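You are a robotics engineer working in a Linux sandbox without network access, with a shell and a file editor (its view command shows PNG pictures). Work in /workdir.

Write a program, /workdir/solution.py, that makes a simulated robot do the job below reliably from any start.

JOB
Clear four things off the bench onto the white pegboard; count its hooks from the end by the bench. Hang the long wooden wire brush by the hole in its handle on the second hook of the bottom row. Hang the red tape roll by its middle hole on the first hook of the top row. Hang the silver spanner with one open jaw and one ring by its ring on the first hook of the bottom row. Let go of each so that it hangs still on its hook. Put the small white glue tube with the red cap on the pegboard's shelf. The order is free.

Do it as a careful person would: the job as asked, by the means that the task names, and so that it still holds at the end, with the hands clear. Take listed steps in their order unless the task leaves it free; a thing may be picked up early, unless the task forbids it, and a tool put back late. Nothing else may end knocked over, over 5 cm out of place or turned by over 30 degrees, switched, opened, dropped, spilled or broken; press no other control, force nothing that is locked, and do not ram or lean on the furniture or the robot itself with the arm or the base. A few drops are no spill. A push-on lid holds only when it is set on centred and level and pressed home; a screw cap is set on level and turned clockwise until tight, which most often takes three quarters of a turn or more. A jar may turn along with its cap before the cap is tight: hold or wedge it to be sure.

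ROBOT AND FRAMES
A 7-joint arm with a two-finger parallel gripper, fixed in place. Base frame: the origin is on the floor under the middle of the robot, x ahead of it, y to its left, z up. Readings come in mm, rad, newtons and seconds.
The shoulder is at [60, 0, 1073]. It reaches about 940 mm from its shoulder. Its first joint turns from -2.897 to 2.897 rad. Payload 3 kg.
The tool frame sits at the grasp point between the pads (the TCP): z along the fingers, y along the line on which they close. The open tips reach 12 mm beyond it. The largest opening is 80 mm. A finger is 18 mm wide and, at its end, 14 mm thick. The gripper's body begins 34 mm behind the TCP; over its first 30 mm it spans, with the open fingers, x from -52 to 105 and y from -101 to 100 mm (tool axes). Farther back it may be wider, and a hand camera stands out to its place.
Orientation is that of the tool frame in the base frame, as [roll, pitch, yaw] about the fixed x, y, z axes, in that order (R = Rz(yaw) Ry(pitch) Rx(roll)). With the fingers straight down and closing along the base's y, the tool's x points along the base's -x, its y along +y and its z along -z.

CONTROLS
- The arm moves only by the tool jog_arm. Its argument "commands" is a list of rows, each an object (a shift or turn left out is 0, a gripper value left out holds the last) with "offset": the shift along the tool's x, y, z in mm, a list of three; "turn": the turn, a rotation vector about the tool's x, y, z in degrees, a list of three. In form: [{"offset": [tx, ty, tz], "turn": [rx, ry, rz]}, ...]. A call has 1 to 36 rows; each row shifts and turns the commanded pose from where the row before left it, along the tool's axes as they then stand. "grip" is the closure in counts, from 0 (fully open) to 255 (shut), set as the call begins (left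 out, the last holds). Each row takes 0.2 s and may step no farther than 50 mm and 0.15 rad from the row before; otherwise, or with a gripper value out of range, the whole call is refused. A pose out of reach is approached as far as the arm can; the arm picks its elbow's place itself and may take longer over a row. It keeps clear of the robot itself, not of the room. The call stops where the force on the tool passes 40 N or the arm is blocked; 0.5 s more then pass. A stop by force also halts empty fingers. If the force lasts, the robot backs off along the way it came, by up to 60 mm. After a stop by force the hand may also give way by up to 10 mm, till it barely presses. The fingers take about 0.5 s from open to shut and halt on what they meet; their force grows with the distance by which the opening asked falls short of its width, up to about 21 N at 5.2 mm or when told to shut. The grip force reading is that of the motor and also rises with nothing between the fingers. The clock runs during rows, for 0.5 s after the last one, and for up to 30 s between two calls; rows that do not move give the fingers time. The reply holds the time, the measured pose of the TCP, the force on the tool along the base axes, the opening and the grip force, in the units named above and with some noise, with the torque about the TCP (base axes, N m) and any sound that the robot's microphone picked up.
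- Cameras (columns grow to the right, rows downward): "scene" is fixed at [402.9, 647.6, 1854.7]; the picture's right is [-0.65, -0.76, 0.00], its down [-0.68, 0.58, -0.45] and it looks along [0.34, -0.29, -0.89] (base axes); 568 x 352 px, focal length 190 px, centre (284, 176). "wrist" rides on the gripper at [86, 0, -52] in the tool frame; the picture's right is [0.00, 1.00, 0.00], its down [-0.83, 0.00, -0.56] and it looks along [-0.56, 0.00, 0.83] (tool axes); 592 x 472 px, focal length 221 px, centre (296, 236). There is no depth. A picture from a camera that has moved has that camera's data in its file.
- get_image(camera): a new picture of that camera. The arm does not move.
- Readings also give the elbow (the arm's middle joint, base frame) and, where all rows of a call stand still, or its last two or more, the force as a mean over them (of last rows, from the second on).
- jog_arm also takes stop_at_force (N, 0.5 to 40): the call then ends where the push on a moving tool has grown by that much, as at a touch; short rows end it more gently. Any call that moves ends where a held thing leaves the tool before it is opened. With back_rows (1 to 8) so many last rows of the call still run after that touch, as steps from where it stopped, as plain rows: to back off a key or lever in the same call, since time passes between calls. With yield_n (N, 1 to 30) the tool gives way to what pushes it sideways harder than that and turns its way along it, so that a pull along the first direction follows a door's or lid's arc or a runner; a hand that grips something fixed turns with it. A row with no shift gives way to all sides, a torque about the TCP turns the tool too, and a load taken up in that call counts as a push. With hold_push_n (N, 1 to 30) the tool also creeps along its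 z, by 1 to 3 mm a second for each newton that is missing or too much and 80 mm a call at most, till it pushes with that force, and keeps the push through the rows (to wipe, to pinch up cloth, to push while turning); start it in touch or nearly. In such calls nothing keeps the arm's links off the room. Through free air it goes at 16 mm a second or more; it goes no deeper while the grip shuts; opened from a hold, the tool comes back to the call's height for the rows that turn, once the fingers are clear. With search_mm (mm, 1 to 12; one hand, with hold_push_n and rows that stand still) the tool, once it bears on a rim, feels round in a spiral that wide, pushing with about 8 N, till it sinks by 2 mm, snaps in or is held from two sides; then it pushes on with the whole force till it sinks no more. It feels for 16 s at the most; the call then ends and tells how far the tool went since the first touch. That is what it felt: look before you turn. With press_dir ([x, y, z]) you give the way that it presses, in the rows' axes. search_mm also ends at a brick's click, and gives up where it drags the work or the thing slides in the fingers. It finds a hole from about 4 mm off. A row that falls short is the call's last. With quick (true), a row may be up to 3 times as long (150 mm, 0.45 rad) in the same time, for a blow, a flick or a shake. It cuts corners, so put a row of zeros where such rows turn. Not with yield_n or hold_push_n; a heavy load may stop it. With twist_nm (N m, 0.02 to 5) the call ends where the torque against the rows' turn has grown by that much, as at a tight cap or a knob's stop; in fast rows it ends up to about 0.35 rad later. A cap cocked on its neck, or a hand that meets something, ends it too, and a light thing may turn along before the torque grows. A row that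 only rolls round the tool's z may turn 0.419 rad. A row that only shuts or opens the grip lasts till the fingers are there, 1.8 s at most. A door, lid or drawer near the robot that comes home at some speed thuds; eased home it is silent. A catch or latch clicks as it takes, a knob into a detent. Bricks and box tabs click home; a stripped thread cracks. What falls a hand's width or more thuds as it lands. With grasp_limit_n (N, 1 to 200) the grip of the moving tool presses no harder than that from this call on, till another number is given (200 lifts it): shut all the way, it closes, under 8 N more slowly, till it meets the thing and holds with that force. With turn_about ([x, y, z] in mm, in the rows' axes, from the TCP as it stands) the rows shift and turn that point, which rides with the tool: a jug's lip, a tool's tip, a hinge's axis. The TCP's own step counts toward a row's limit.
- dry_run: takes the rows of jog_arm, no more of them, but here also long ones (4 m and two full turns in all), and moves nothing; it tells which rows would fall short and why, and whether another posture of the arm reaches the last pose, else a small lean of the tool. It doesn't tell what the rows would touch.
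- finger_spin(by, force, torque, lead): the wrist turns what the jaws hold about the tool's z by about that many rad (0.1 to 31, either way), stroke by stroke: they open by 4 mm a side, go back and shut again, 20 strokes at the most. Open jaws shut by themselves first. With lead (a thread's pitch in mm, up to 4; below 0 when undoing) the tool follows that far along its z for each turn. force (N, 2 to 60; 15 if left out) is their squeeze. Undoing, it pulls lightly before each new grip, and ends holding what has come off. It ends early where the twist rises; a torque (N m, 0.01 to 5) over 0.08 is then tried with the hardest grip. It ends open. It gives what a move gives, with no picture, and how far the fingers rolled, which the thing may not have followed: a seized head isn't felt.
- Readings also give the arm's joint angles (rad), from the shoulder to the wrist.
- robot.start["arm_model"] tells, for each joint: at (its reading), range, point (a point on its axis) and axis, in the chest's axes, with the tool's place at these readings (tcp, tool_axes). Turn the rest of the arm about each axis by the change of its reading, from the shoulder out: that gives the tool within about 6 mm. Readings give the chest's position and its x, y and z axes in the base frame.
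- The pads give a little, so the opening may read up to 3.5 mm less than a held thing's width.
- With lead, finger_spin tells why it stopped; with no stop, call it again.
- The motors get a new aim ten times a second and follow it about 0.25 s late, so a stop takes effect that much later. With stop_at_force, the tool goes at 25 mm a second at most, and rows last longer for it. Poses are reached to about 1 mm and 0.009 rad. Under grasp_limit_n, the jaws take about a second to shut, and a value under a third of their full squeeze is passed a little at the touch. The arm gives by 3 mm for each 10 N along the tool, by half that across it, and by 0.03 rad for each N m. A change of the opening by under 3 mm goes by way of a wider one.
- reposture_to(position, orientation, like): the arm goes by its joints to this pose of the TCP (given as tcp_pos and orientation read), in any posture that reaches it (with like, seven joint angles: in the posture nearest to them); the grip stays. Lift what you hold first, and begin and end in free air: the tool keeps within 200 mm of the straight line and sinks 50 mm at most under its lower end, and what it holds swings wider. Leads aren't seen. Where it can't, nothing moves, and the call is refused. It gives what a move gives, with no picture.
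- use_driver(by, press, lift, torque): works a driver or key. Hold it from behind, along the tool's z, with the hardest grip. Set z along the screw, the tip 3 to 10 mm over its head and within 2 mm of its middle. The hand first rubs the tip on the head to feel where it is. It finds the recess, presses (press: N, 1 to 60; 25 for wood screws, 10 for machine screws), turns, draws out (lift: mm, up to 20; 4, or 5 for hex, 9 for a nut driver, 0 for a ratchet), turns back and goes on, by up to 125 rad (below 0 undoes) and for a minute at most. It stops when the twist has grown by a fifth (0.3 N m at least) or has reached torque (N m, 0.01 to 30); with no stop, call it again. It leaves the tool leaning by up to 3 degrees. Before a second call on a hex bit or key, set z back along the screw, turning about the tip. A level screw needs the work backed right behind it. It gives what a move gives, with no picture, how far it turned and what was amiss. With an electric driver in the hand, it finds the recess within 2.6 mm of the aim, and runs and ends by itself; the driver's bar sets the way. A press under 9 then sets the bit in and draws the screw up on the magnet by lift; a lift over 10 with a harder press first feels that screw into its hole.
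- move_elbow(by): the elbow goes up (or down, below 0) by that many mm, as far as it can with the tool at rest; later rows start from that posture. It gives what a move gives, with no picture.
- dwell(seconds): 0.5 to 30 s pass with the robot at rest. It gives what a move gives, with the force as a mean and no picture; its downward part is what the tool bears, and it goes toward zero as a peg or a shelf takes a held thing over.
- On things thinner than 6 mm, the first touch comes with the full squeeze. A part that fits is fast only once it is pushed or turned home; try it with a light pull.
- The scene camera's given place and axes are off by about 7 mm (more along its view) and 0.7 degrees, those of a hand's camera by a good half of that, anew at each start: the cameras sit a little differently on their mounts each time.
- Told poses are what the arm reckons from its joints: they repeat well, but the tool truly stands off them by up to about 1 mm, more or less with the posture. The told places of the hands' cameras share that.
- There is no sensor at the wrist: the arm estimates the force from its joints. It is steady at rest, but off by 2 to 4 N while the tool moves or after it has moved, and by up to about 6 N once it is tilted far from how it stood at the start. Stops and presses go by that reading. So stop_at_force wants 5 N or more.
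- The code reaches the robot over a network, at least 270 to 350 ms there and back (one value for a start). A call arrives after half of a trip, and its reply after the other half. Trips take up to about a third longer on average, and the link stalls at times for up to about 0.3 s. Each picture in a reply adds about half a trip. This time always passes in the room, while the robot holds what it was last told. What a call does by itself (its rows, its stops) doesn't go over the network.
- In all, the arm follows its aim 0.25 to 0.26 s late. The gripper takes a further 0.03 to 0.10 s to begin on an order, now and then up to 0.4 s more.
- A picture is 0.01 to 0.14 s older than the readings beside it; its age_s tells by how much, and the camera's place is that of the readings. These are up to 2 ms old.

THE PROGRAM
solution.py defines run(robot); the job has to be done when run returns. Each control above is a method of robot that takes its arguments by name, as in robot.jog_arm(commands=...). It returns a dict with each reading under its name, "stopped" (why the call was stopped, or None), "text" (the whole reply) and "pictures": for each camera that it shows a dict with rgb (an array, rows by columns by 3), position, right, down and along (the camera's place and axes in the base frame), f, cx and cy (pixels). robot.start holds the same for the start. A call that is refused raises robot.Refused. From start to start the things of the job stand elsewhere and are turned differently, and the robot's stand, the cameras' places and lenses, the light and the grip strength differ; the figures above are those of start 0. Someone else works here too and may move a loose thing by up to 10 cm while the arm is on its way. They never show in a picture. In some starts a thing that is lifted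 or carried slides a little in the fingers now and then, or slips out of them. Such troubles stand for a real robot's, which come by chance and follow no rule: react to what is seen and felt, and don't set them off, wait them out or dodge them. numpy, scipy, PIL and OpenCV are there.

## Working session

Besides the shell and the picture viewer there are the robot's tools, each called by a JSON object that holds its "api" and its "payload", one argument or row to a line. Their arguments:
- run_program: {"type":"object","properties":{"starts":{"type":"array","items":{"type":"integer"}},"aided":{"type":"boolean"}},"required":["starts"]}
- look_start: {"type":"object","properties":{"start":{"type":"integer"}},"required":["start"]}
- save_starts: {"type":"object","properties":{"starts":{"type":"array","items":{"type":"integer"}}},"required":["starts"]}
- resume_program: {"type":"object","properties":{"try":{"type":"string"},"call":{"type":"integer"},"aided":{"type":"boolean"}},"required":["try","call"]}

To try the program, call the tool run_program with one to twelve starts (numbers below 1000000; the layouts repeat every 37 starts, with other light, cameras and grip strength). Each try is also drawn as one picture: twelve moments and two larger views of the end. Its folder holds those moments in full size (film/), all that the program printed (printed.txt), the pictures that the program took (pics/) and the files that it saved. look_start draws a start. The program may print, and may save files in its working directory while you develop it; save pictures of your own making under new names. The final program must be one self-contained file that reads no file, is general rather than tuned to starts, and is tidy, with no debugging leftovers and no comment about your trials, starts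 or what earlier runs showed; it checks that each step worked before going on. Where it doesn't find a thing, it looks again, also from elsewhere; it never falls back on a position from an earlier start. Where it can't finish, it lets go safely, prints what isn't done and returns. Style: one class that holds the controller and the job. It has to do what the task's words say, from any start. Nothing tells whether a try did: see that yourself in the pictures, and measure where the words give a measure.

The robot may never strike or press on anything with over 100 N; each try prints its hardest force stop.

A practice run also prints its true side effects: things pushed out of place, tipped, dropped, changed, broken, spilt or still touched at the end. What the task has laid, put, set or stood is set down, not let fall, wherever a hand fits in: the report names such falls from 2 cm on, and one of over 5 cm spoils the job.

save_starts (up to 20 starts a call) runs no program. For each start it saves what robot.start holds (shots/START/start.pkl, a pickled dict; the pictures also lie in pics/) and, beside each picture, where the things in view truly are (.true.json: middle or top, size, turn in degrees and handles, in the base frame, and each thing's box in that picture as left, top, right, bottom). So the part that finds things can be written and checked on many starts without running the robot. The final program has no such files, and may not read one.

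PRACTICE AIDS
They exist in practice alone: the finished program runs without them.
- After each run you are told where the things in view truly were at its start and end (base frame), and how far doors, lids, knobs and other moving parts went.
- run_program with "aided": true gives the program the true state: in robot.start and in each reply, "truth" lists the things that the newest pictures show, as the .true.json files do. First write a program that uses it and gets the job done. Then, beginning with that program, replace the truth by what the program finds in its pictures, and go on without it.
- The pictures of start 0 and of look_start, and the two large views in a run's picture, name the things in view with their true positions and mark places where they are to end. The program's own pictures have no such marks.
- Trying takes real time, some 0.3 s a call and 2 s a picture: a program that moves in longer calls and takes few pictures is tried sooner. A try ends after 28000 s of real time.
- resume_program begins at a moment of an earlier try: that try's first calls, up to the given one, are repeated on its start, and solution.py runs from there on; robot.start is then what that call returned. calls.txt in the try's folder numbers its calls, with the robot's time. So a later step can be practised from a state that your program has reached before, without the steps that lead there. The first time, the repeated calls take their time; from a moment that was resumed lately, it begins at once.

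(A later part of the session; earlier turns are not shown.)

View /workdir/v/a.png

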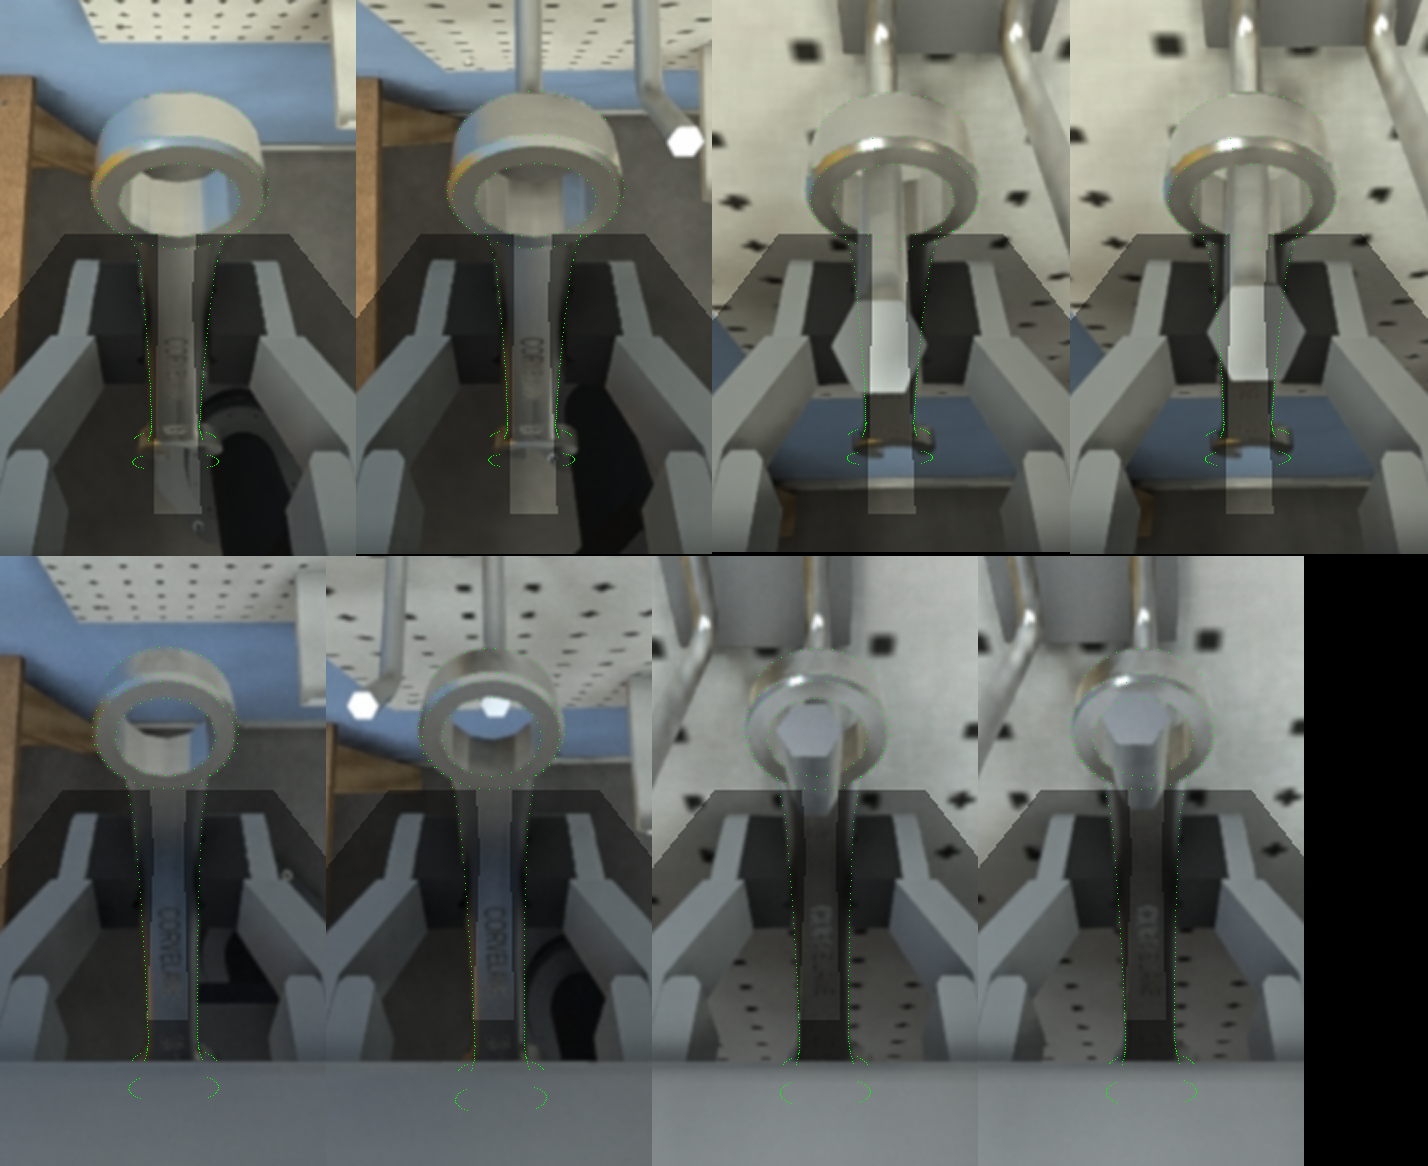

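```bash
cd /workdir && wc -l src/*.py && cat src/10_geom.py src/20_pictures.py
```

```text
  138 src/10_geom.py
   89 src/20_pictures.py
   82 src/30_shapes.py
   80 src/40_arm.py
  189 src/45_board.py
  160 src/50_things.py
  224 src/60_control.py
  298 src/70_job.py
 1260 total
"""Clears a wire brush, a tape roll, a spanner and a glue tube from the bench onto the pegboard.

Lengths are in mm, poses are 4 x 4 matrices. Once the pegboard is found, all poses are in the
room frame: x into the board from its face, y towards the bench from its last column of holes,
z up from the floor.
"""
from collections import namedtuple
from contextlib import suppress
from itertools import islice, product
from operator import itemgetter

import cv2
import numpy as np
from scipy import ndimage
from scipy.interpolate import PchipInterpolator
from scipy.optimize import least_squares
from scipy.spatial import cKDTree
from scipy.spatial.transform import Rotation

X, Y, Z = np.eye(3)


# ---------------------------------------------------------------- geometry

def norm(v):
    return np.sqrt(np.einsum("...i,...i", v, v))


def unit(v):
    return v / np.maximum(norm(v), 1e-9)[..., None]


def frame(axes=np.eye(3), origin=(0, 0, 0)):
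    pose = np.eye(4)
    pose[:3, :3], pose[:3, 3] = axes, origin
    return pose


def shift(x=0, y=0, z=0):
    return frame(origin=(x, y, z))


def turn(axis, degrees):
    return frame(Rotation.from_rotvec(axis * np.radians(degrees)).as_matrix())


def twist(v):
    """The pose made of a shift and a rotation vector."""
    return frame(cv2.Rodrigues(np.array(v[3:], float))[0], v[:3])


def inverse(pose):
    return frame(pose[:3, :3].T, -pose[:3, 3] @ pose[:3, :3])


def between(a, b):
    """The shift and rotation vector, in the axes of a, that lead from a to b."""
    step = inverse(a) @ b
    return np.r_[step[:3, 3], Rotation.from_matrix(step[:3, :3]).as_rotvec()]


def carry(pose, points):
    return np.asarray(points) @ pose[:3, :3].T + pose[:3, 3]


def heading(v):
    return np.degrees(np.arctan2(v[1], v[0]))


def roll_pitch_yaw(pose):
    yaw = heading(pose[:3, 0])
    rest = turn(Z, -yaw) @ pose
    return np.radians([-heading(rest[1, 1:]), -heading(rest[::2, 0]), yaw])


def subdivide(start, poses, step, angle):
    """The poses along straight legs through the given ones, at most step mm and angle rad apart."""
    path = []
    for goal in poses:
        leg = between(start, goal)
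        count = max(1, int(np.ceil(max(norm(leg[:3]) / step, norm(leg[3:]) / angle))))
        path += [start @ twist(leg * (i + 1) / count) for i in range(count)]
        start = goal
    return path


def segment_distance(points, a, b):
    points, way = points - a, np.subtract(b, a)
    return norm(points - np.clip(points @ way / max(way @ way, 1e-9), 0, 1)[..., None] * way)


def box_distance(points, low, high):
    outside = np.maximum(np.subtract(low, points), np.subtract(points, high))
    deepest = np.maximum(np.maximum(outside[..., 0], outside[..., 1]), outside[..., 2])
    return norm(np.maximum(outside, 0)) + np.minimum(deepest, 0)


def beads(rods):
    """Spheres (x, y, z, radius) that fill the rods; a rod is two ends and a radius."""
    return np.concatenate([np.linspace([*a, r], [*b, r], int(0.7 * norm(np.subtract(a, b)) / r) + 2)
                           for a, b, r in rods])


def carry_beads(poses, spheres):
    """The spheres at each of many poses."""
    poses = np.asarray(poses)
    placed = np.tile(spheres, (len(poses), 1, 1))
    placed[..., :3] = spheres[:, :3] @ poses[:, :3, :3].transpose(0, 2, 1) + poses[:, None, :3, 3]
    return placed


def carry_rods(pose, rods):
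    return [(carry(pose, a), carry(pose, b), r) for a, b, r in rods]


def clearance(spheres, boxes=(), rods=()):
    """For each set of spheres, its smallest gap to the boxes and rods."""
    centres, gap = spheres[..., :3], np.inf
    for low, high in boxes:
        gap = np.minimum(gap, box_distance(centres, low, high))
    for a, b, radius in rods:
        gap = np.minimum(gap, segment_distance(centres, a, b) - radius)
    return (gap - spheres[..., 3]).min(-1)


def looking(eye, target, up=Z):
    """The pose of a camera at eye that looks at target."""
    along = unit(np.subtract(target, eye))
    right = unit(np.cross(along, up))
    return frame(np.c_[right, np.cross(along, right), along], eye)


FINGERS_DOWN = turn(X, 180)


def facing(dip, roll=0):
    """The tool pointing along x, dipped by so many degrees; with no roll, the camera is on top."""
    return turn(Y, dip - 90) @ FINGERS_DOWN @ turn(Z, roll)


# ---------------------------------------------------------------- pictures

Picture = namedtuple("Picture", "rgb pose f centre free")   # free: pixels that the hand doesn't hide


def told_pose(shot):
    return frame(Rotation.from_matrix(np.c_[shot["right"], shot["down"], shot["along"]]).as_matrix(), shot["position"])


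def project(picture, points):
    local = carry(inverse(picture.pose), points)
    return local[..., :2] / np.maximum(local[..., 2:], 1) * picture.f + picture.centre


def rays(picture, pixels):
    flat = (pixels - picture.centre) / picture.f
    return np.concatenate([flat, np.ones_like(flat[..., :1])], -1) @ picture.pose[:3, :3].T


def sample(image, pixels, method=cv2.INTER_LINEAR):
    """The image's values at a two-dimensional array of pixels; zero outside of it."""
    return cv2.remap(image, np.clip(pixels, -9, 9999).astype(np.float32), None, method)


def in_view(picture, pixels):
    return sample(picture.free, pixels, cv2.INTER_NEAREST) > 0


def blur(image, sigma):
    return cv2.GaussianBlur(image.astype(np.float32), (0, 0), sigma)


def edge_normals(picture, points, tangents):
    pixels = project(picture, points)
    return pixels, unit(project(picture, points + 0.1 * tangents) - pixels)[..., ::-1] * (1, -1)


def nearest_edges(picture, pixels, normals, reach):
    """For each pixel, how far along its normal the likeliest edge lies, and that edge's contrast."""
    offsets = np.arange(-2.5 * reach - 1, 2.5 * reach + 1.01, 0.25)
    line = pixels[:, None] + normals[:, None] * offsets[:, None]
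    along = normals[:, None, ::-1] * (1, -1)
    profile = sum(sample(picture.rgb, line + k * along, cv2.INTER_CUBIC) for k in (-1.5, 0, 1.5)) / 3
    slope, offsets = norm(profile[:, 4:] - profile[:, :-4]), offsets[3:-3]
    before, here, after = slope[:, :-2], slope[:, 1:-1], slope[:, 2:]
    peaks = here * (here >= before) * (here > after)
    best = np.arange(len(pixels)), (np.sqrt(peaks) * np.exp(-0.5 * (offsets / reach) ** 2)).argmax(1)
    fine = 0.125 * (after - before)[best] / np.maximum((2 * here - before - after)[best], 1e-3)
    return offsets[best[1]] + np.clip(fine, -0.2, 0.2), peaks[best]


def outline_in_view(picture, outline, pose):
    """The points of a shape's outline that a picture can show, their pixels and the normals there."""
    points, tangents = outline(carry(inverse(pose), picture.pose[:3, 3]))
    pixels, normals = edge_normals(picture, carry(pose, points), tangents @ pose[:3, :3].T)
    seen = in_view(picture, pixels[None])[0]
    return points[seen], pixels[seen], normals[seen]


def fit_outline(picture, outline, pose, prior, spread, reaches):
    """Moves a shape till its outline lies on the picture's edges.

    spread tells how far each of the pose's six freedoms may be from the prior pose. Gives the pose
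    and the share of the outline that lies on an edge.
    """
    share, expected = 0, len(outline_in_view(picture, outline, prior)[0])
    for reach in reaches:
        points, pixels, normals = outline_in_view(picture, outline, pose)
        if len(points) < 12:
            return pose, 0
        offset, contrast = nearest_edges(picture, pixels, normals, reach)
        trust = np.minimum(contrast / 10, 1)
        moves = [project(picture, carry(pose @ twist(v), points)) - pixels for v in np.eye(6) * 1e-4]
        jacobian = (np.array(moves) * normals).sum(-1).T / 1e-4
        stiffness, strain, step = np.diag(1 / np.square(spread)), between(prior, pose), np.zeros(6)
        for scale in np.geomspace(reach, 0.4 * reach, 5):
            weighted = jacobian.T * trust / (1 + ((offset - jacobian @ step) / scale) ** 2) ** 2
            step = np.linalg.solve(weighted @ jacobian + stiffness, weighted @ offset - stiffness @ strain)
        pose = pose @ twist(step)
        share = trust @ np.exp(-0.5 * ((offset - jacobian @ step) / 0.8) ** 2) / max(len(points), expected)
    return pose, share


def best_fit(picture, outline, guesses, spread):
    """Fits a shape from each of several guesses, of which the first is the likeliest, and keeps the best fit."""
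    return max((fit_outline(picture, outline, guess, guesses[0], spread, reaches)
                for guess, reaches in product(guesses, ((10, 6, 4, 3, 2, 1.5), (3, 2, 1.5, 1.5)))), key=itemgetter(1))
```

```bash
cd /workdir && cat src/30_shapes.py src/40_arm.py
```

```text
# ---------------------------------------------------------------- shapes
# A shape is a function that gives the points and tangents of its outline as seen from an eye.
# A thing's frame has its origin on the bench under its middle, z up and x towards its hole or cap.

def loft(x, half_width, half_height, middle, power=2.0):
    """A smooth body along x with superelliptic cross-sections."""
    angle = np.linspace(0, 2 * np.pi, 41) + 0.01
    radius = (abs(np.cos(angle)) ** power + abs(np.sin(angle)) ** power) ** (-1 / power)
    mesh = np.stack([np.outer(x, np.ones(41)), np.outer(half_width, radius * np.cos(angle)),
                     middle[:, None] + np.outer(half_height, radius * np.sin(angle))], -1)
    normals = unit(np.cross(np.gradient(mesh, axis=1), np.gradient(mesh, axis=0))).reshape(-1, 3)
    index, mesh = np.arange(len(normals)).reshape(len(x), -1), mesh.reshape(-1, 3)
    a = np.r_[index[:, :-1].ravel(), index[:-1, ::3].ravel()]
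    b = np.r_[index[:, 1:].ravel(), index[1:, ::3].ravel()]

    def outline(eye):
        facing = ((eye - mesh) * normals).sum(1)
        crossing = facing[a] * facing[b] < 0
        i, j = a[crossing], b[crossing]
        t = (facing[i] / (facing[i] - facing[j]))[:, None]
        points = mesh[i] * (1 - t) + mesh[j] * t
        return points, unit(np.cross(normals[i] * (1 - t) + normals[j] * t, eye - points))
    return outline


def wall(corners, top, foot=None):
    """An upright wall along a line of corners, with the material on its left."""
    corners = np.asarray(corners, float)
    run = np.r_[0, np.cumsum(norm(np.diff(corners, axis=0)))]
    line = np.c_[[np.interp(np.arange(0.5, run[-1], 1.5), run, c) for c in corners.T]].T
    line = np.c_[line, np.zeros(len(line))]
    tangents = unit(np.gradient(line, axis=0))

    def outline(eye):
        if foot is None:
            return line + top * Z, tangents
        shown = (unit(eye - line) * np.cross(tangents, Z)).sum(1) > 0.15
        return np.r_[line + top * Z, line[shown] + foot * Z], np.r_[tangents, tangents[shown]]
    return outline


def arc(x, y, radius, start=0, end=360):
    angle = np.radians(np.linspace(start, end, 40))
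    return np.c_[x + radius * np.cos(angle), y + radius * np.sin(angle)]


def joined(*shapes):
    return lambda eye: tuple(np.concatenate(part) for part in zip(*(shape(eye) for shape in shapes)))


def brush_wood():
    end = np.cos(np.linspace(0.3, np.pi / 2, 7))
    x = np.r_[-119 - 15.5 * end, np.arange(-114, -30, 4), np.arange(-30, 121, 2), 122.5 + 13 * end[::-1]]
    taper = (1 - end ** 1.68) ** (1 / 1.68)
    taper = np.r_[taper, np.ones(len(x) - 14), taper[::-1]]
    width = PchipInterpolator([-115, -60, -12, -2, 6, 14, 22, 40, 70, 100, 122],
                              [15.05, 15.2, 15, 13.35, 11, 9.8, 9.4, 9.73, 10.63, 11.6, 12.1])
    return loft(x, width(np.clip(x, -115, 122)) * taper,
                np.interp(x, [-10, 20, 70, 122], [8.5, 7.9, 7.3, 7.2]) * taper,
                np.interp(x, [-135, -10, 20, 70, 135], [28.5, 28.7, 30.1, 31.3, 33.3]), 3.2)


def spanner_shape():
    x = np.linspace(-59, 65, 60)
    width = np.interp(x, [-60, -50, -40, 0, 30, 55, 66], [9.2, 7.8, 7.1, 6.2, 5.8, 5.8, 6.8])
    return joined(loft(x, width, np.full(60, 2), np.linspace(3.2, 4.4, 60), 3),
                  wall(arc(75.6, 0, 10.1, -135, 135), 8.1, 1.1), wall(arc(75.6, 0, 9.4), 8.8),
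                  wall(arc(75.6, 0, 6.8, 360, 0), 8.8),
                  wall(arc(-72.3, 0, 14.6, 45, 130), 6.2, 0), wall(arc(-72.3, 0, 14.6, -130, -45), 6.2, 0))


def tube_shape():
    x = np.r_[-35.2, -35.15, np.arange(-35, 35.1, 1), 35.8, 35.95, 36]
    stations = [-35.2, -35, 19, 21, 22, 35, 35.8, 36]
    return loft(x, np.interp(x, stations, [0.5, 10.8, 8.7, 7.5, 8.2, 8, 7.5, 0.5]),
                np.interp(x, stations, [0.1, 0.6, 8.6, 7.5, 8.2, 8, 7.5, 0.5]), 6.4 + 0.16 * x)


def tape_shape():
    return joined(wall(arc(0, 0, 27.8), 18, 0), wall(arc(0, 0, 20.3, 360, 0), 18))


# ---------------------------------------------------------------- the arm

Arm = namedtuple("Arm", "base points axes at limits tool")

# The links behind joints 3 to 6 as rods, from the shoulder, with all joints at zero.
LINK_RODS = {
    2: [((0, 0, 120), (0, 0, 256), 58), ((82, 10, 316), (82, 60, 316), 55)],
    3: [((82, -10, 316), (82, -60, 316), 55), ((0, 0, 376), (0, 0, 420), 57)],
    4: [((0, 0, 470), (0, 20, 500), 57), ((0, 65, 535), (0, 95, 650), 36), ((0, -5, 700), (0, 82, 700), 52)],
    5: [((-88, 0, 640), (-88, 0, 725), 50)],
}
# The palm, the camera and the wrist in the tool frame.
HAND_RODS = ([((x, -91, z), (x, 91, z), 12) for x, z in ((-6, -46), (6, -46), (-13, -90), (13, -90))]
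             + [((x, -16, z), (x, 16, z), 12) for x, z in ((94, -64), (72, -70), (95, -90), (55, -95))]
             + [((0, -80, -68), (0, 80, -68), 23), ((-42, 0, -54), (-42, 0, -100), 12),
                ((0, 0, -120), (0, 0, -150), 46), ((40, 0, -123), (68, 0, -123), 21)])
# The camera pole, its head and the robot's column in the base frame.
STAND_RODS = [((-150, 178, 700), (-150, 178, 1560), 25), ((-150, 148, 1530), (-150, 208, 1530), 70),
              ((40, 0, 0), (40, 0, 890), 90)]


def finger_rods(opening):
    tip, root = opening / 2 + 7, opening / 2 + 17
    return [rod for side in (-1, 1) for rod in [((0, side * (tip + 3), -8), (0, side * root, -30), 11)]
            + [((x, side * tip, 6), (x, side * tip, -4), 7) for x in (-4, 4)]]


def arm_from(readings):
    model = readings["arm_model"]
    chest = frame(np.transpose(readings["chest axes"]), readings["chest position"])
    tool = frame(Rotation.from_matrix(np.transpose(model["tool_axes"])).as_matrix(), model["tcp"])
    return Arm(np.eye(4), carry(chest, model["point"]), unit(model["axis"] @ chest[:3, :3].T),
               np.array(model["at"]), np.array(model["range"]), chest @ tool)


def link_moves(arm, postures):
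    """For each posture, how each link is moved from where the arm model has it."""
    screws = np.zeros((7, 4, 4))
    screws[:, :3, :3] = np.cross(np.eye(3), arm.axes[:, None])
    screws[:, :3, 3] = np.cross(arm.points, arm.axes)
    angle = (postures - arm.at)[..., None, None]
    moves = np.eye(4) + np.sin(angle) * screws + (1 - np.cos(angle)) * (screws @ screws)
    for k in range(7):
        moves[:, k] = (moves[:, k - 1] if k else arm.base) @ moves[:, k]
    return moves


def tool_poses(arm, postures):
    return link_moves(arm, postures)[:, 6] @ arm.tool


def link_beads(arm, postures):
    upright = link_moves(arm._replace(base=np.eye(4)), np.zeros((1, 7)))[0]
    moves = link_moves(arm, postures)
    return np.concatenate([carry_beads(moves[:, k] @ inverse(upright[k]) @ shift(*arm.points[1]), beads(rods))
                           for k, rods in LINK_RODS.items()], axis=1)


def reach(arm, postures, pose, rounds):
    """Bends each posture towards a tool pose. Gives the postures and which of them got there."""
    for _ in range(rounds):
        moves = link_moves(arm, postures)
        tools = moves[:, 6] @ arm.tool
        miss = np.c_[(pose[:3, 3] - tools[:, :3, 3]) / 1000,
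                     Rotation.from_matrix(pose[:3, :3] @ tools[:, :3, :3].transpose(0, 2, 1)).as_rotvec()]
        axes = np.einsum("nkij,kj->nki", moves[..., :3, :3], arm.axes)
        points = np.einsum("nkij,kj->nki", moves[..., :3, :3], arm.points) + moves[..., :3, 3]
        jacobian = np.concatenate([np.cross(axes, tools[:, None, :3, 3] - points) / 1000, axes], -1)
        damped = jacobian.transpose(0, 2, 1) @ jacobian + 1e-4 * np.eye(6)
        step = (jacobian @ np.linalg.solve(damped, miss[..., None]))[..., 0]
        postures = np.clip(postures + step / np.maximum(1, abs(step).max(1, keepdims=True) / 0.4), *arm.limits.T)
    return postures, norm(miss) < 1e-3


def joint_slack(arm, postures):
    """How far each posture is from a joint's limit or a stretched elbow, in rad."""
    slack = np.minimum(postures - arm.limits[:, 0], arm.limits[:, 1] - postures).min(1)
    return np.minimum(slack, postures[:, 3] - 0.6)
```

```bash
cd /workdir && cat src/45_board.py
```

```text
# ---------------------------------------------------------------- the pegboard

PITCH = 25.4
BENCH_TOP, SHELF_TOP = 820, 1108
BENCH = ((-2000, 124, 0), (20, 1000, BENCH_TOP))
SHELF = ((-100, -712, 1090), (0, -178, SHELF_TOP))
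HOOK_SPACE = ((-135, -730, 1280), (0, -40, 1560))
FIXED_BOXES = [
    ((20, -2000, 0), (200, 2000, 2500)),            # wall
    ((0, -730, 1000), (20, 13, 1612)),              # board
    ((-135, -730, 1490), (0, -430, 1560)),          # far hooks, top row
    ((-135, -730, 1285), (0, -570, 1350)),          # far hooks, bottom row
    ((-101, -712, 1090), (-96, -178, 1122)),        # the shelf's lip
    ((-2000, 500, 0), (20, 1000, 870)),             # gear at the back of the bench
    ((-2000, 600, 0), (20, 1000, 2500)),            # taller gear and the wall lamp
]
MAGNIFIER_RODS = [((-355, 470, 830), (-305, 455, 830), 28), ((-295, 455, 830), (-295, 455, 880), 24),
                  ((-295, 455, 880), (-88, 454, 1027), 34), ((-88, 454, 1027), (-60, 467, 1095), 34),
                  ((-60, 505, 1149), (-60, 505, 1149), 70)]
# The tool's y, z, yaw, dip and roll for the pictures of the board.
BOARD_VIEWS = [(-200, 1470, 0, 30, 180), (-370, 1440, 30, 28, 170), (-10, 1420, -25, 34, 200),
               (-140, 1480, -25, 12, 265), (20, 1520, -25, 0, 345), (-190, 1530, 5, -5, 0),
               (-230, 1380, 0, 0, 0), (0, 1370, -20, 5, 0)]


def dark_dots(picture):
    """The middles of small dark spots on a light ground."""
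    grey = picture.rgb.mean(2)
    ground = blur(cv2.morphologyEx(grey, cv2.MORPH_CLOSE, np.ones((17, 17))), 2)
    dark = (1 - grey / np.maximum(ground, 1)) * (ground > 60)
    count, labels, stats, _ = cv2.connectedComponentsWithStats((dark > 0.2).astype(np.uint8))
    dots = np.reshape(ndimage.center_of_mass(dark - 0.17, labels, np.arange(1, count)), (-1, 2))[:, ::-1]
    sides, area = stats[1:, 2:4], stats[1:, 4]
    hidden = ndimage.minimum(picture.free, labels, np.arange(1, count)) == 0
    return dots[(area >= 2) & (area > 0.4 * sides.prod(1)) & (sides.max(1) < np.minimum(18, 3 * sides.min(1) + 1))
                & ~hidden]


def on_board(picture, pixels):
    """The y and z at which the pixels' rays meet the board's plane."""
    eye, sight = picture.pose[:3, 3], rays(picture, pixels)
    return (eye - sight * eye[0] / np.maximum(sight[..., :1], 0.05))[..., 1:]


def solid_cells(cells):
    """Which lattice cells belong to the largest closed patch."""
    index = tuple((cells - cells.min(0)).astype(int).T)
    taken = np.zeros(np.max(index, 1) + 1, bool)
    taken[index] = True
    patches = ndimage.label(ndimage.binary_opening(taken, np.ones((2, 3))))[0][index]
    return (patches > 0) & (patches == np.bincount(patches, patches > 0).argmax())


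def rough_board(picture):
    """From a picture posed in the base frame: the base's x, y and yaw in the room, and the height of a row of holes."""
    dots, best = dark_dots(picture), (0,)
    block = np.array(list(product((-1, 0, 1), repeat=2)))
    for yaw in np.arange(-70, 71, 4) - heading(picture.pose[:3, 2]):
        sight = carry(turn(Z, yaw), rays(picture, dots))
        ahead = sight[:, 0] > 0.3
        if ahead.sum() > 40:
            flat = sight[ahead, 1:] / sight[ahead, :1]
            tree = cKDTree(flat)
            spacing = np.median(tree.query(flat, 3)[0][:, 2])
            misfit = tree.query(flat[:, None] + block * spacing)[0].max(1) / spacing
            score = np.maximum(0.2 - misfit, 0).sum()
            if score > best[0]:
                best = score, yaw, PITCH / spacing, dots[ahead], flat / spacing, misfit.argmin()
    if best[0] < 1:
        return None
    _, yaw, distance, dots, places, seed = best
    places = places - places[seed]
    for radius in (1.5, 2.5, 4, 6, 9, 14, 22, 50):
        cells = places.round()
        good = (abs(places - cells).max(1) < 0.2) & (norm(cells) <= radius)
        if good.sum() < 7:
            return None
        places = cv2.perspectiveTransform(dots[None], cv2.findHomography(dots[good], cells[good])[0])[0]
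    good[good] = solid_cells(cells[good])
    if good.sum() < 50:
        return None
    dots, cells = dots[good], cells[good] - (cells[good, 0].max(), 0)
    eye = carry(turn(Z, yaw), picture.pose[:3, 3])
    return least_squares(lambda v: hole_errors(picture, v, dots, cells), [-distance - eye[0], 0, yaw, eye[2]]).x


def base_in_room(placing):
    return shift(*placing[:2]) @ turn(Z, placing[2])


def hole_errors(picture, placing, dots, cells):
    holes = np.c_[np.zeros(len(cells)), cells * PITCH + (0, placing[3])]
    return (project(picture._replace(pose=base_in_room(placing) @ picture.pose), holes) - dots).ravel()


def match_holes(picture, row_height):
    """The dots of a picture that are holes of the board, and their columns and rows."""
    dots = dark_dots(picture)
    spots = on_board(picture, dots)
    places = (spots - (0, row_height)) / PITCH
    nearest = places[np.argsort(norm(spots - picture.pose[1:3, 3]))[:120]]
    places -= np.angle(np.exp(2j * np.pi * nearest).sum(0)) / (2 * np.pi)
    good = abs(places - places.round()).max(1) < 0.2
    if good.any():
        good[good] = solid_cells(places[good].round())
    return dots[good], places[good].round()


def calibrate(pictures, placing):
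    """Refines the placing together with the camera's error on its mount, taking in one picture after another."""
    def errors(v):
        return np.concatenate([hole_errors(picture._replace(pose=picture.pose @ twist(v[4:])), v, *holes)
                               for picture, holes in zip(pictures, matches)] + [v[4:7] / (5, 5, 15), v[7:] / 0.01])

    values = np.r_[placing, np.zeros(6)]
    for count in range(1, len(pictures) + 2):
        matches = [match_holes(picture._replace(pose=base_in_room(values) @ picture.pose @ twist(values[4:])),
                               values[3]) for picture in pictures[:count]]
        values = least_squares(errors, values, loss="soft_l1", f_scale=0.5, x_scale="jac").x
    misfit = np.median(abs(errors(values)))
    values[1] -= PITCH * max(cells[:, 0].max(initial=-99) for _, cells in matches)
    return values[:4], twist(values[4:]), misfit


# A hook's prong leaves the board a little under a row of holes, rises gently and ends in a steep tip.
Prong = namedtuple("Prong", "y z length")
PRONG_DROP, PRONG_RADIUS, TIP_LENGTH = 20.75, 2.2, 19.3
TIP_RUNS = np.linspace(2, TIP_LENGTH - 1, 16)
SHANK_WAY, TIP_WAY = carry(turn(Y, 4), -X), carry(turn(Y, 66.3), -X)


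def on_prongs(prongs, runs):
    """The points that lie so many mm from the tip along each prong."""
    prongs, past_bend = np.asarray(prongs)[..., None, :], np.asarray(runs, float)[:, None] - TIP_LENGTH
    return (prongs[..., :1] * Y + prongs[..., 1:2] * Z + (prongs[..., 2:] - np.maximum(past_bend, 0)) * SHANK_WAY
            - np.minimum(past_bend, 0) * TIP_WAY)


def without_holes(picture, row_height):
    pixels = np.stack(np.meshgrid(*map(np.arange, picture.free.shape[::-1])), -1)
    places = (on_board(picture, pixels) - (0, row_height)) / PITCH
    holes = cv2.dilate((norm(places - places.round()) < 0.13).astype(np.uint8), np.ones((3, 3)))
    return picture._replace(free=picture.free * (1 - holes))


def wire_evidence(pictures, lines):
    """From 0 to 1, how plainly the pictures show a dark wire along each straight line of points."""
    total = count = 0
    for picture in pictures:
        shade, sight = np.log(picture.rgb.mean(2) + 5), lines - picture.pose[:3, 3]
        aside = unit(np.cross(sight, lines[:, -1:] - lines[:, :1]))
        aside *= PRONG_RADIUS + 1.3 * norm(sight)[..., None] / picture.f
        pixels = [project(picture, lines + side * aside) for side in (-1, 0, 1)]
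        left, middle, right = (sample(shade, p) for p in pixels)
        seen = np.all([in_view(picture, p) for p in pixels], axis=0)
        total += (np.tanh((np.minimum(left, right) - middle) / 0.15) * seen).mean(1)
        count += seen.mean(1)
    return total / np.maximum(count, 2)


def measure_prong(pictures, y, z):
    """The prong that best fits the pictures where a wire leaves the board at y and z."""
    column = PITCH * round(y / PITCH)
    options = np.array([(column if abs(y - column) < 3 else y, z, length) for length in np.arange(35, 140, 0.25)])
    evidence = wire_evidence(pictures, on_prongs(options, TIP_RUNS))
    return Prong(*options[ndimage.gaussian_filter1d(evidence, 4).argmax()])


def find_hooks(pictures, row_height):
    """The bottom row and the top row of hooks, each from the bench's end on. A hook is a list of prongs."""
    plain = [without_holes(picture, row_height) for picture in pictures]
    rows, across = [], np.arange(0, -420, -0.7)
    for z in np.arange(row_height % PITCH + 46 * PITCH, 1600, PITCH) - PRONG_DROP:
        stubs = on_prongs([(y, z, 46) for y in across], TIP_LENGTH + np.linspace(0, 32, 24))
        shanks = ndimage.gaussian_filter1d(wire_evidence(plain, stubs), 1)
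        hooks, weight = [], 0
        for peak in np.flatnonzero((shanks > 0.12) & (shanks == ndimage.maximum_filter1d(shanks, 35))):
            prong = measure_prong(pictures, across[peak], z)
            evidence = shanks[peak] + wire_evidence(plain, on_prongs([prong], TIP_RUNS))[0]
            if DEBUG: print(evidence.round(2), end=' ')
            if evidence > 0.75:
                if not hooks or hooks[-1][-1].y - prong.y > 35:
                    hooks.append([])
                hooks[-1].append(prong)
                weight += evidence
        rows.append((weight, z, hooks))
    return [hooks for _, _, hooks in sorted(sorted(rows)[-2:], key=lambda row: row[1])]
```

```bash
cd /workdir && cat src/50_things.py
```

```text
# ---------------------------------------------------------------- the things

# rods: the room that it takes up; strokes: its look from above, by colour; level: the height of that look;
# width: its size between the fingers; tips: how far over the bench the fingertips take it;
# hole: the frame of its hole, z through it; play: how far it sinks from the end of its way till it bears;
# grips: the grips that suit its place on the board, best first.
Thing = namedtuple("Thing", "name outline rods strokes level width tips hole play grips")
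# x: where along the thing; yaw: 0 has the camera towards its hole or cap; lean: above 0 lifts the camera;
# deep: the fingers reach down past the bench's edge.
Grip = namedtuple("Grip", "x yaw lean deep", defaults=[False])

BRUSH = Thing(
    "wire brush", joined(brush_wood(), wall(arc(123.6, 0, 4.25, 360, 0), 40)),
    rods=[((-118, 0, 19), (-15, 0, 19), 19), ((-15, 0, 29), (124, 0, 31), 12)],
    strokes={"pale": [((-120, 0), (-12, 0), 14), ((-12, 0), (70, 0), 9), ((70, 0), (124, 0), 11)]},
    level=33, width=30, tips=12, hole=shift(123.6, 0, 33) @ FINGERS_DOWN, play=1,
    grips=[Grip(-33, 0, lean) for lean in (0, 8, -6)])
SPANNER = Thing(
    "spanner", spanner_shape(),
    rods=[((-65, 0, 0), (80, 0, 1), 8), ((-72, 0, -3), (-72, 0, -3), 16)],
    strokes={"grey": [((-62, 0), (64, 0), 6)] + [stroke for y in (-1, 1) for stroke in (
        ((-80, 10 * y), (-56, 5 * y), 4), ((70, 7 * y), (82, 7 * y), 2))]},
    level=5, width=12, tips=0.8, hole=shift(75.6, 0, 4.5) @ FINGERS_DOWN, play=5,
    grips=[Grip(x, 0, lean, deep=True) for lean in (0, 10) for x in (22, 27, 32, 38)])
TAPE = Thing(
    "tape roll", tape_shape(),
    rods=[((0, 0, 0), (0, 0, 0), 31)],
    strokes={"red": [(a, b, 3) for a, b in zip(arc(0, 0, 24), arc(0, 0, 24)[1:])]},
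    level=16, width=55, tips=2, hole=shift(0, 0, 9) @ FINGERS_DOWN, play=7,
    grips=[Grip(0, yaw, lean) for lean in (0, -15, 15) for yaw in range(0, 360, 15)])
TUBE = Thing(
    "glue tube", tube_shape(),
    rods=[((-26, 0, 0), (27, 0, 9), 11)],
    strokes={"grey": [((-26, 0), (12, 0), 9)], "red": [((28, 0), (29, 0), 7)]},
    level=8, width=19, tips=1.5, hole=frame(), play=16,
    grips=[Grip(9, yaw, lean) for lean in (-15, -25) for yaw in (0, 180)])

THINGS = {thing.name: thing for thing in (TUBE, TAPE, BRUSH, SPANNER)}

# The tool's x, y and yaw for the pictures of the bench, and for a second look.
BENCH_VIEWS = [[(-190, 250, -90), (-410, 250, -90), (-630, 250, -90)],
               [(-780, 330, -70), (-530, 330, -110), (-330, 260, -150), (-170, 160, -110)]]
PLAN_STEP = 2
PLAN = np.stack(np.meshgrid(np.arange(-1000, 30, PLAN_STEP), np.arange(40, 600, PLAN_STEP), BENCH_TOP), -1)[:, :, 0]
BARE_BENCH = (BENCH[0], (BENCH[1][0], 476, BENCH_TOP))
# How freely the pose of a thing is fitted.
LYING, ABOUT_FLAT = (30, 30, 0.01, 1e-4, 1e-4, 0.3), (30, 30, 0.3, 0.005, 0.005, 0.3)
GRIPPED, HANGING = (6, 0.5, 3, 0.02, 0.2, 0.02), (8, 8, 8, 0.2, 0.2, 0.2)


def colour_maps(pictures, level):
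    """The bench as from straight above: for each colour, 1 where it shows, -1 where it doesn't and 0 where unknown."""
    totals, weights = np.zeros((2, 3, *PLAN.shape[:2]), np.float32)
    for picture in pictures:
        points, eye = PLAN + level * Z, picture.pose[:3, 3]
        pixels = project(picture, points)
        behind = eye + (points - eye) * (eye[2] - BENCH_TOP) / (eye[2] - BENCH_TOP - level)
        seen = in_view(picture, pixels)
        bench = seen & (box_distance(behind - 5 * Z, *BARE_BENCH) < -4)
        if bench.sum() < 500:
            continue
        shade = np.log(sample(picture.rgb, pixels) + 10)
        tint = shade - np.median(shade[bench], axis=0)
        red = np.clip((tint[..., 0] - tint[..., 1] - 0.15) / 0.2, 0, 1)
        coolness = tint[..., 2] - tint[..., 0]
        ground = cv2.medianBlur(np.clip(128 + 200 * tint[..., 1] * bench, 0, 255).astype(np.uint8), 51)
        pale = np.clip((tint[..., 1] - (ground / 200 - 0.64) - 0.04) / 0.12, 0, 1)
        pale *= np.clip((0.4 - coolness) / 0.15, 0, 1)
        weight = np.array([seen, bench, seen]) * unit(eye - points)[..., 2] ** 6
        totals += weight * (2 * np.array([red, np.clip((coolness - 0.12) / 0.2, 0, 1), pale]) - 1)
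        weights += weight
    return dict(zip(("red", "grey", "pale"), totals / (weights + 1e-4)))


def match_map(thing, maps, yaw):
    """Up to 1, how well the thing, turned by yaw, matches the colour maps at each place."""
    half, matches = int(max(norm(np.array(rod[:2])).max() + rod[2] for rod in thing.rods) / PLAN_STEP) + 8, []
    for colour, strokes in thing.strokes.items():
        inside = np.zeros((2 * half + 1, 2 * half + 1), np.uint8)
        for a, b, radius in strokes:
            ends = (np.array([a, b]) @ turn(Z, yaw)[:2, :2].T / PLAN_STEP + half).round().astype(int)
            cv2.line(inside, *ends.tolist(), 1, max(1, int(2 * radius / PLAN_STEP) - 1))
        away = cv2.distanceTransform(1 - inside, cv2.DIST_L2, 3)
        around = (away > 1.5) & (away < 5.5)
        stencil = inside / inside.sum() - around / around.sum()
        matches.append(cv2.filter2D(maps[colour], -1, stencil.astype(np.float32) / 2, borderType=cv2.BORDER_CONSTANT))
    return np.min(matches, axis=0) * (box_distance(PLAN, *BARE_BENCH) < 10)


def spot(thing, pictures):
    """The pose of a thing on the bench, or None if the pictures don't show it."""
    maps, peaks = colour_maps(pictures, thing.level), []
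    for yaw in range(0, 360, 4):
        match = match_map(thing, maps, yaw)
        peaks.append((match.max(), shift(*PLAN.reshape(-1, 3)[match.argmax()]) @ turn(Z, yaw)))
    best = max(peaks, key=itemgetter(0))
    turned_round = max((peak for peak in peaks if peak[1][:3, 0] @ best[1][:3, 0] < -0.98), key=itemgetter(0))
    rim = carry(best[1], thing.outline(1e4 * Z)[0])
    picture = max(pictures, key=lambda p: in_view(p, project(p, rim)[None])[0] @ unit(p.pose[:3, 3] - rim)[:, 2])
    fits = [(match, *best_fit(picture, thing.outline, [pose @ shift(x) for x in (0, -8, 8)], LYING))
            for match, pose in (best, turned_round)]
    match, pose, share = max(fits, key=lambda fit: 3 * fit[0] + fit[2])
    if DEBUG: print(thing.name, *(f"{f[0]:.2f}/{f[2]:.2f}" for f in fits), end=" ")
    return pose if match > 0.3 and match + share > 0.95 else None


def grip_pose(thing, grip):
    """The tool in the thing's frame."""
    lean = np.radians(grip.lean)
    height = 2 if grip.deep else thing.tips + 12.3 * np.cos(lean) + 9 * abs(np.sin(lean))
    return shift(grip.x, 0, height) @ turn(Z, grip.yaw) @ FINGERS_DOWN @ turn(Y, grip.lean)


def sliding_grips(thing):
    """All grips that will do to slide a thing over the bench, best first."""
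    middle, length = -8 if thing is SPANNER else thing.grips[0].x, beads(thing.rods)[:, 0].max()
    grips = {Grip(middle + x * length, yaw, lean) for x, yaw, lean in product(
        (0, -0.25, 0.25, -0.45, 0.5, 0.75), {grip.yaw for grip in thing.grips} | {180}, (0, -15, -28, 20, 35))}
    return sorted(grips, key=lambda grip: (abs(grip.x - middle) / 3 + abs(grip.lean) / 2, grip))


def open_places(place):
    """Places in the open middle of the bench, the ones nearest to a given pose first."""
    places = [shift(x, y, BENCH_TOP) @ turn(Z, heading(place[:3, 0]) + yaw)
              for x, y, yaw in product(range(-640, -150, 60), range(190, 400, 50), range(-150, 181, 30))]
    return sorted(places, key=lambda other: norm(between(place, other) * (1, 1, 1, 80, 80, 80)))


# Places at which the spanner's ring end juts out over the bench's edge, while its weight stays on the bench.
EDGE_PLACES = [shift(x, BENCH[0][1] + 13, BENCH_TOP) @ turn(Z, -90) for x in range(-200, -600, -60)]


# A way lists the poses of a thing from free air to just over its place on the board.

def threading_way(thing, prong, past_bend, steepest, flattest, roll):
    """The hole slides down the prong's tip, tilts round the bend and goes on along the shank."""
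    way = []
    for run in (-24, -10, -3, 5, 12, 15, 17, 19, 21, 23, TIP_LENGTH + past_bend):
        before, here, after = on_prongs(prong, [run - 7, run, run + 7])
        dip = np.clip(-heading((after - before)[::2]), flattest, steepest)
        rise = shift(np.interp(run, (15, 19), (0, 0.8)))
        way.append(shift(*(before + 2 * here + after) / 4) @ facing(dip, roll) @ rise @ inverse(thing.hole))
    return [shift(-70) @ way[0]] + way


def ways_to_board(thing, prong, held):
    """The ways that a thing can take to its place, best first."""
    if thing is BRUSH:
        return [threading_way(thing, prong, 6, 62, 21.5, roll) for roll in (0, -12, 12, -25)]
    if thing is SPANNER:
        return [threading_way(thing, prong, 16, 45, dip, roll) for dip, roll in ((0, 0), (10, 0), (20, 0), (20, -15))]
    if thing is TAPE:
        tip = on_prongs(prong, [0])[0]
        square = inverse(thing.hole) @ turn(Z, -heading(held[0]))
        return [[shift(*tip) @ shift(x, 0, z) @ facing(0, roll) @ square
                 for x, z in ((-90, -9), (-25, -9), (2, -9), (22, -18), (31, -28))] for roll in (0, 180, 90, -90)]
    return [[shift(x - 50, -450, SHELF_TOP + z) @ turn(Z, yaw) for x, z in ((-130, 70), (0, 45), (0, 16))]
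            for yaw in (0, 180)]
```

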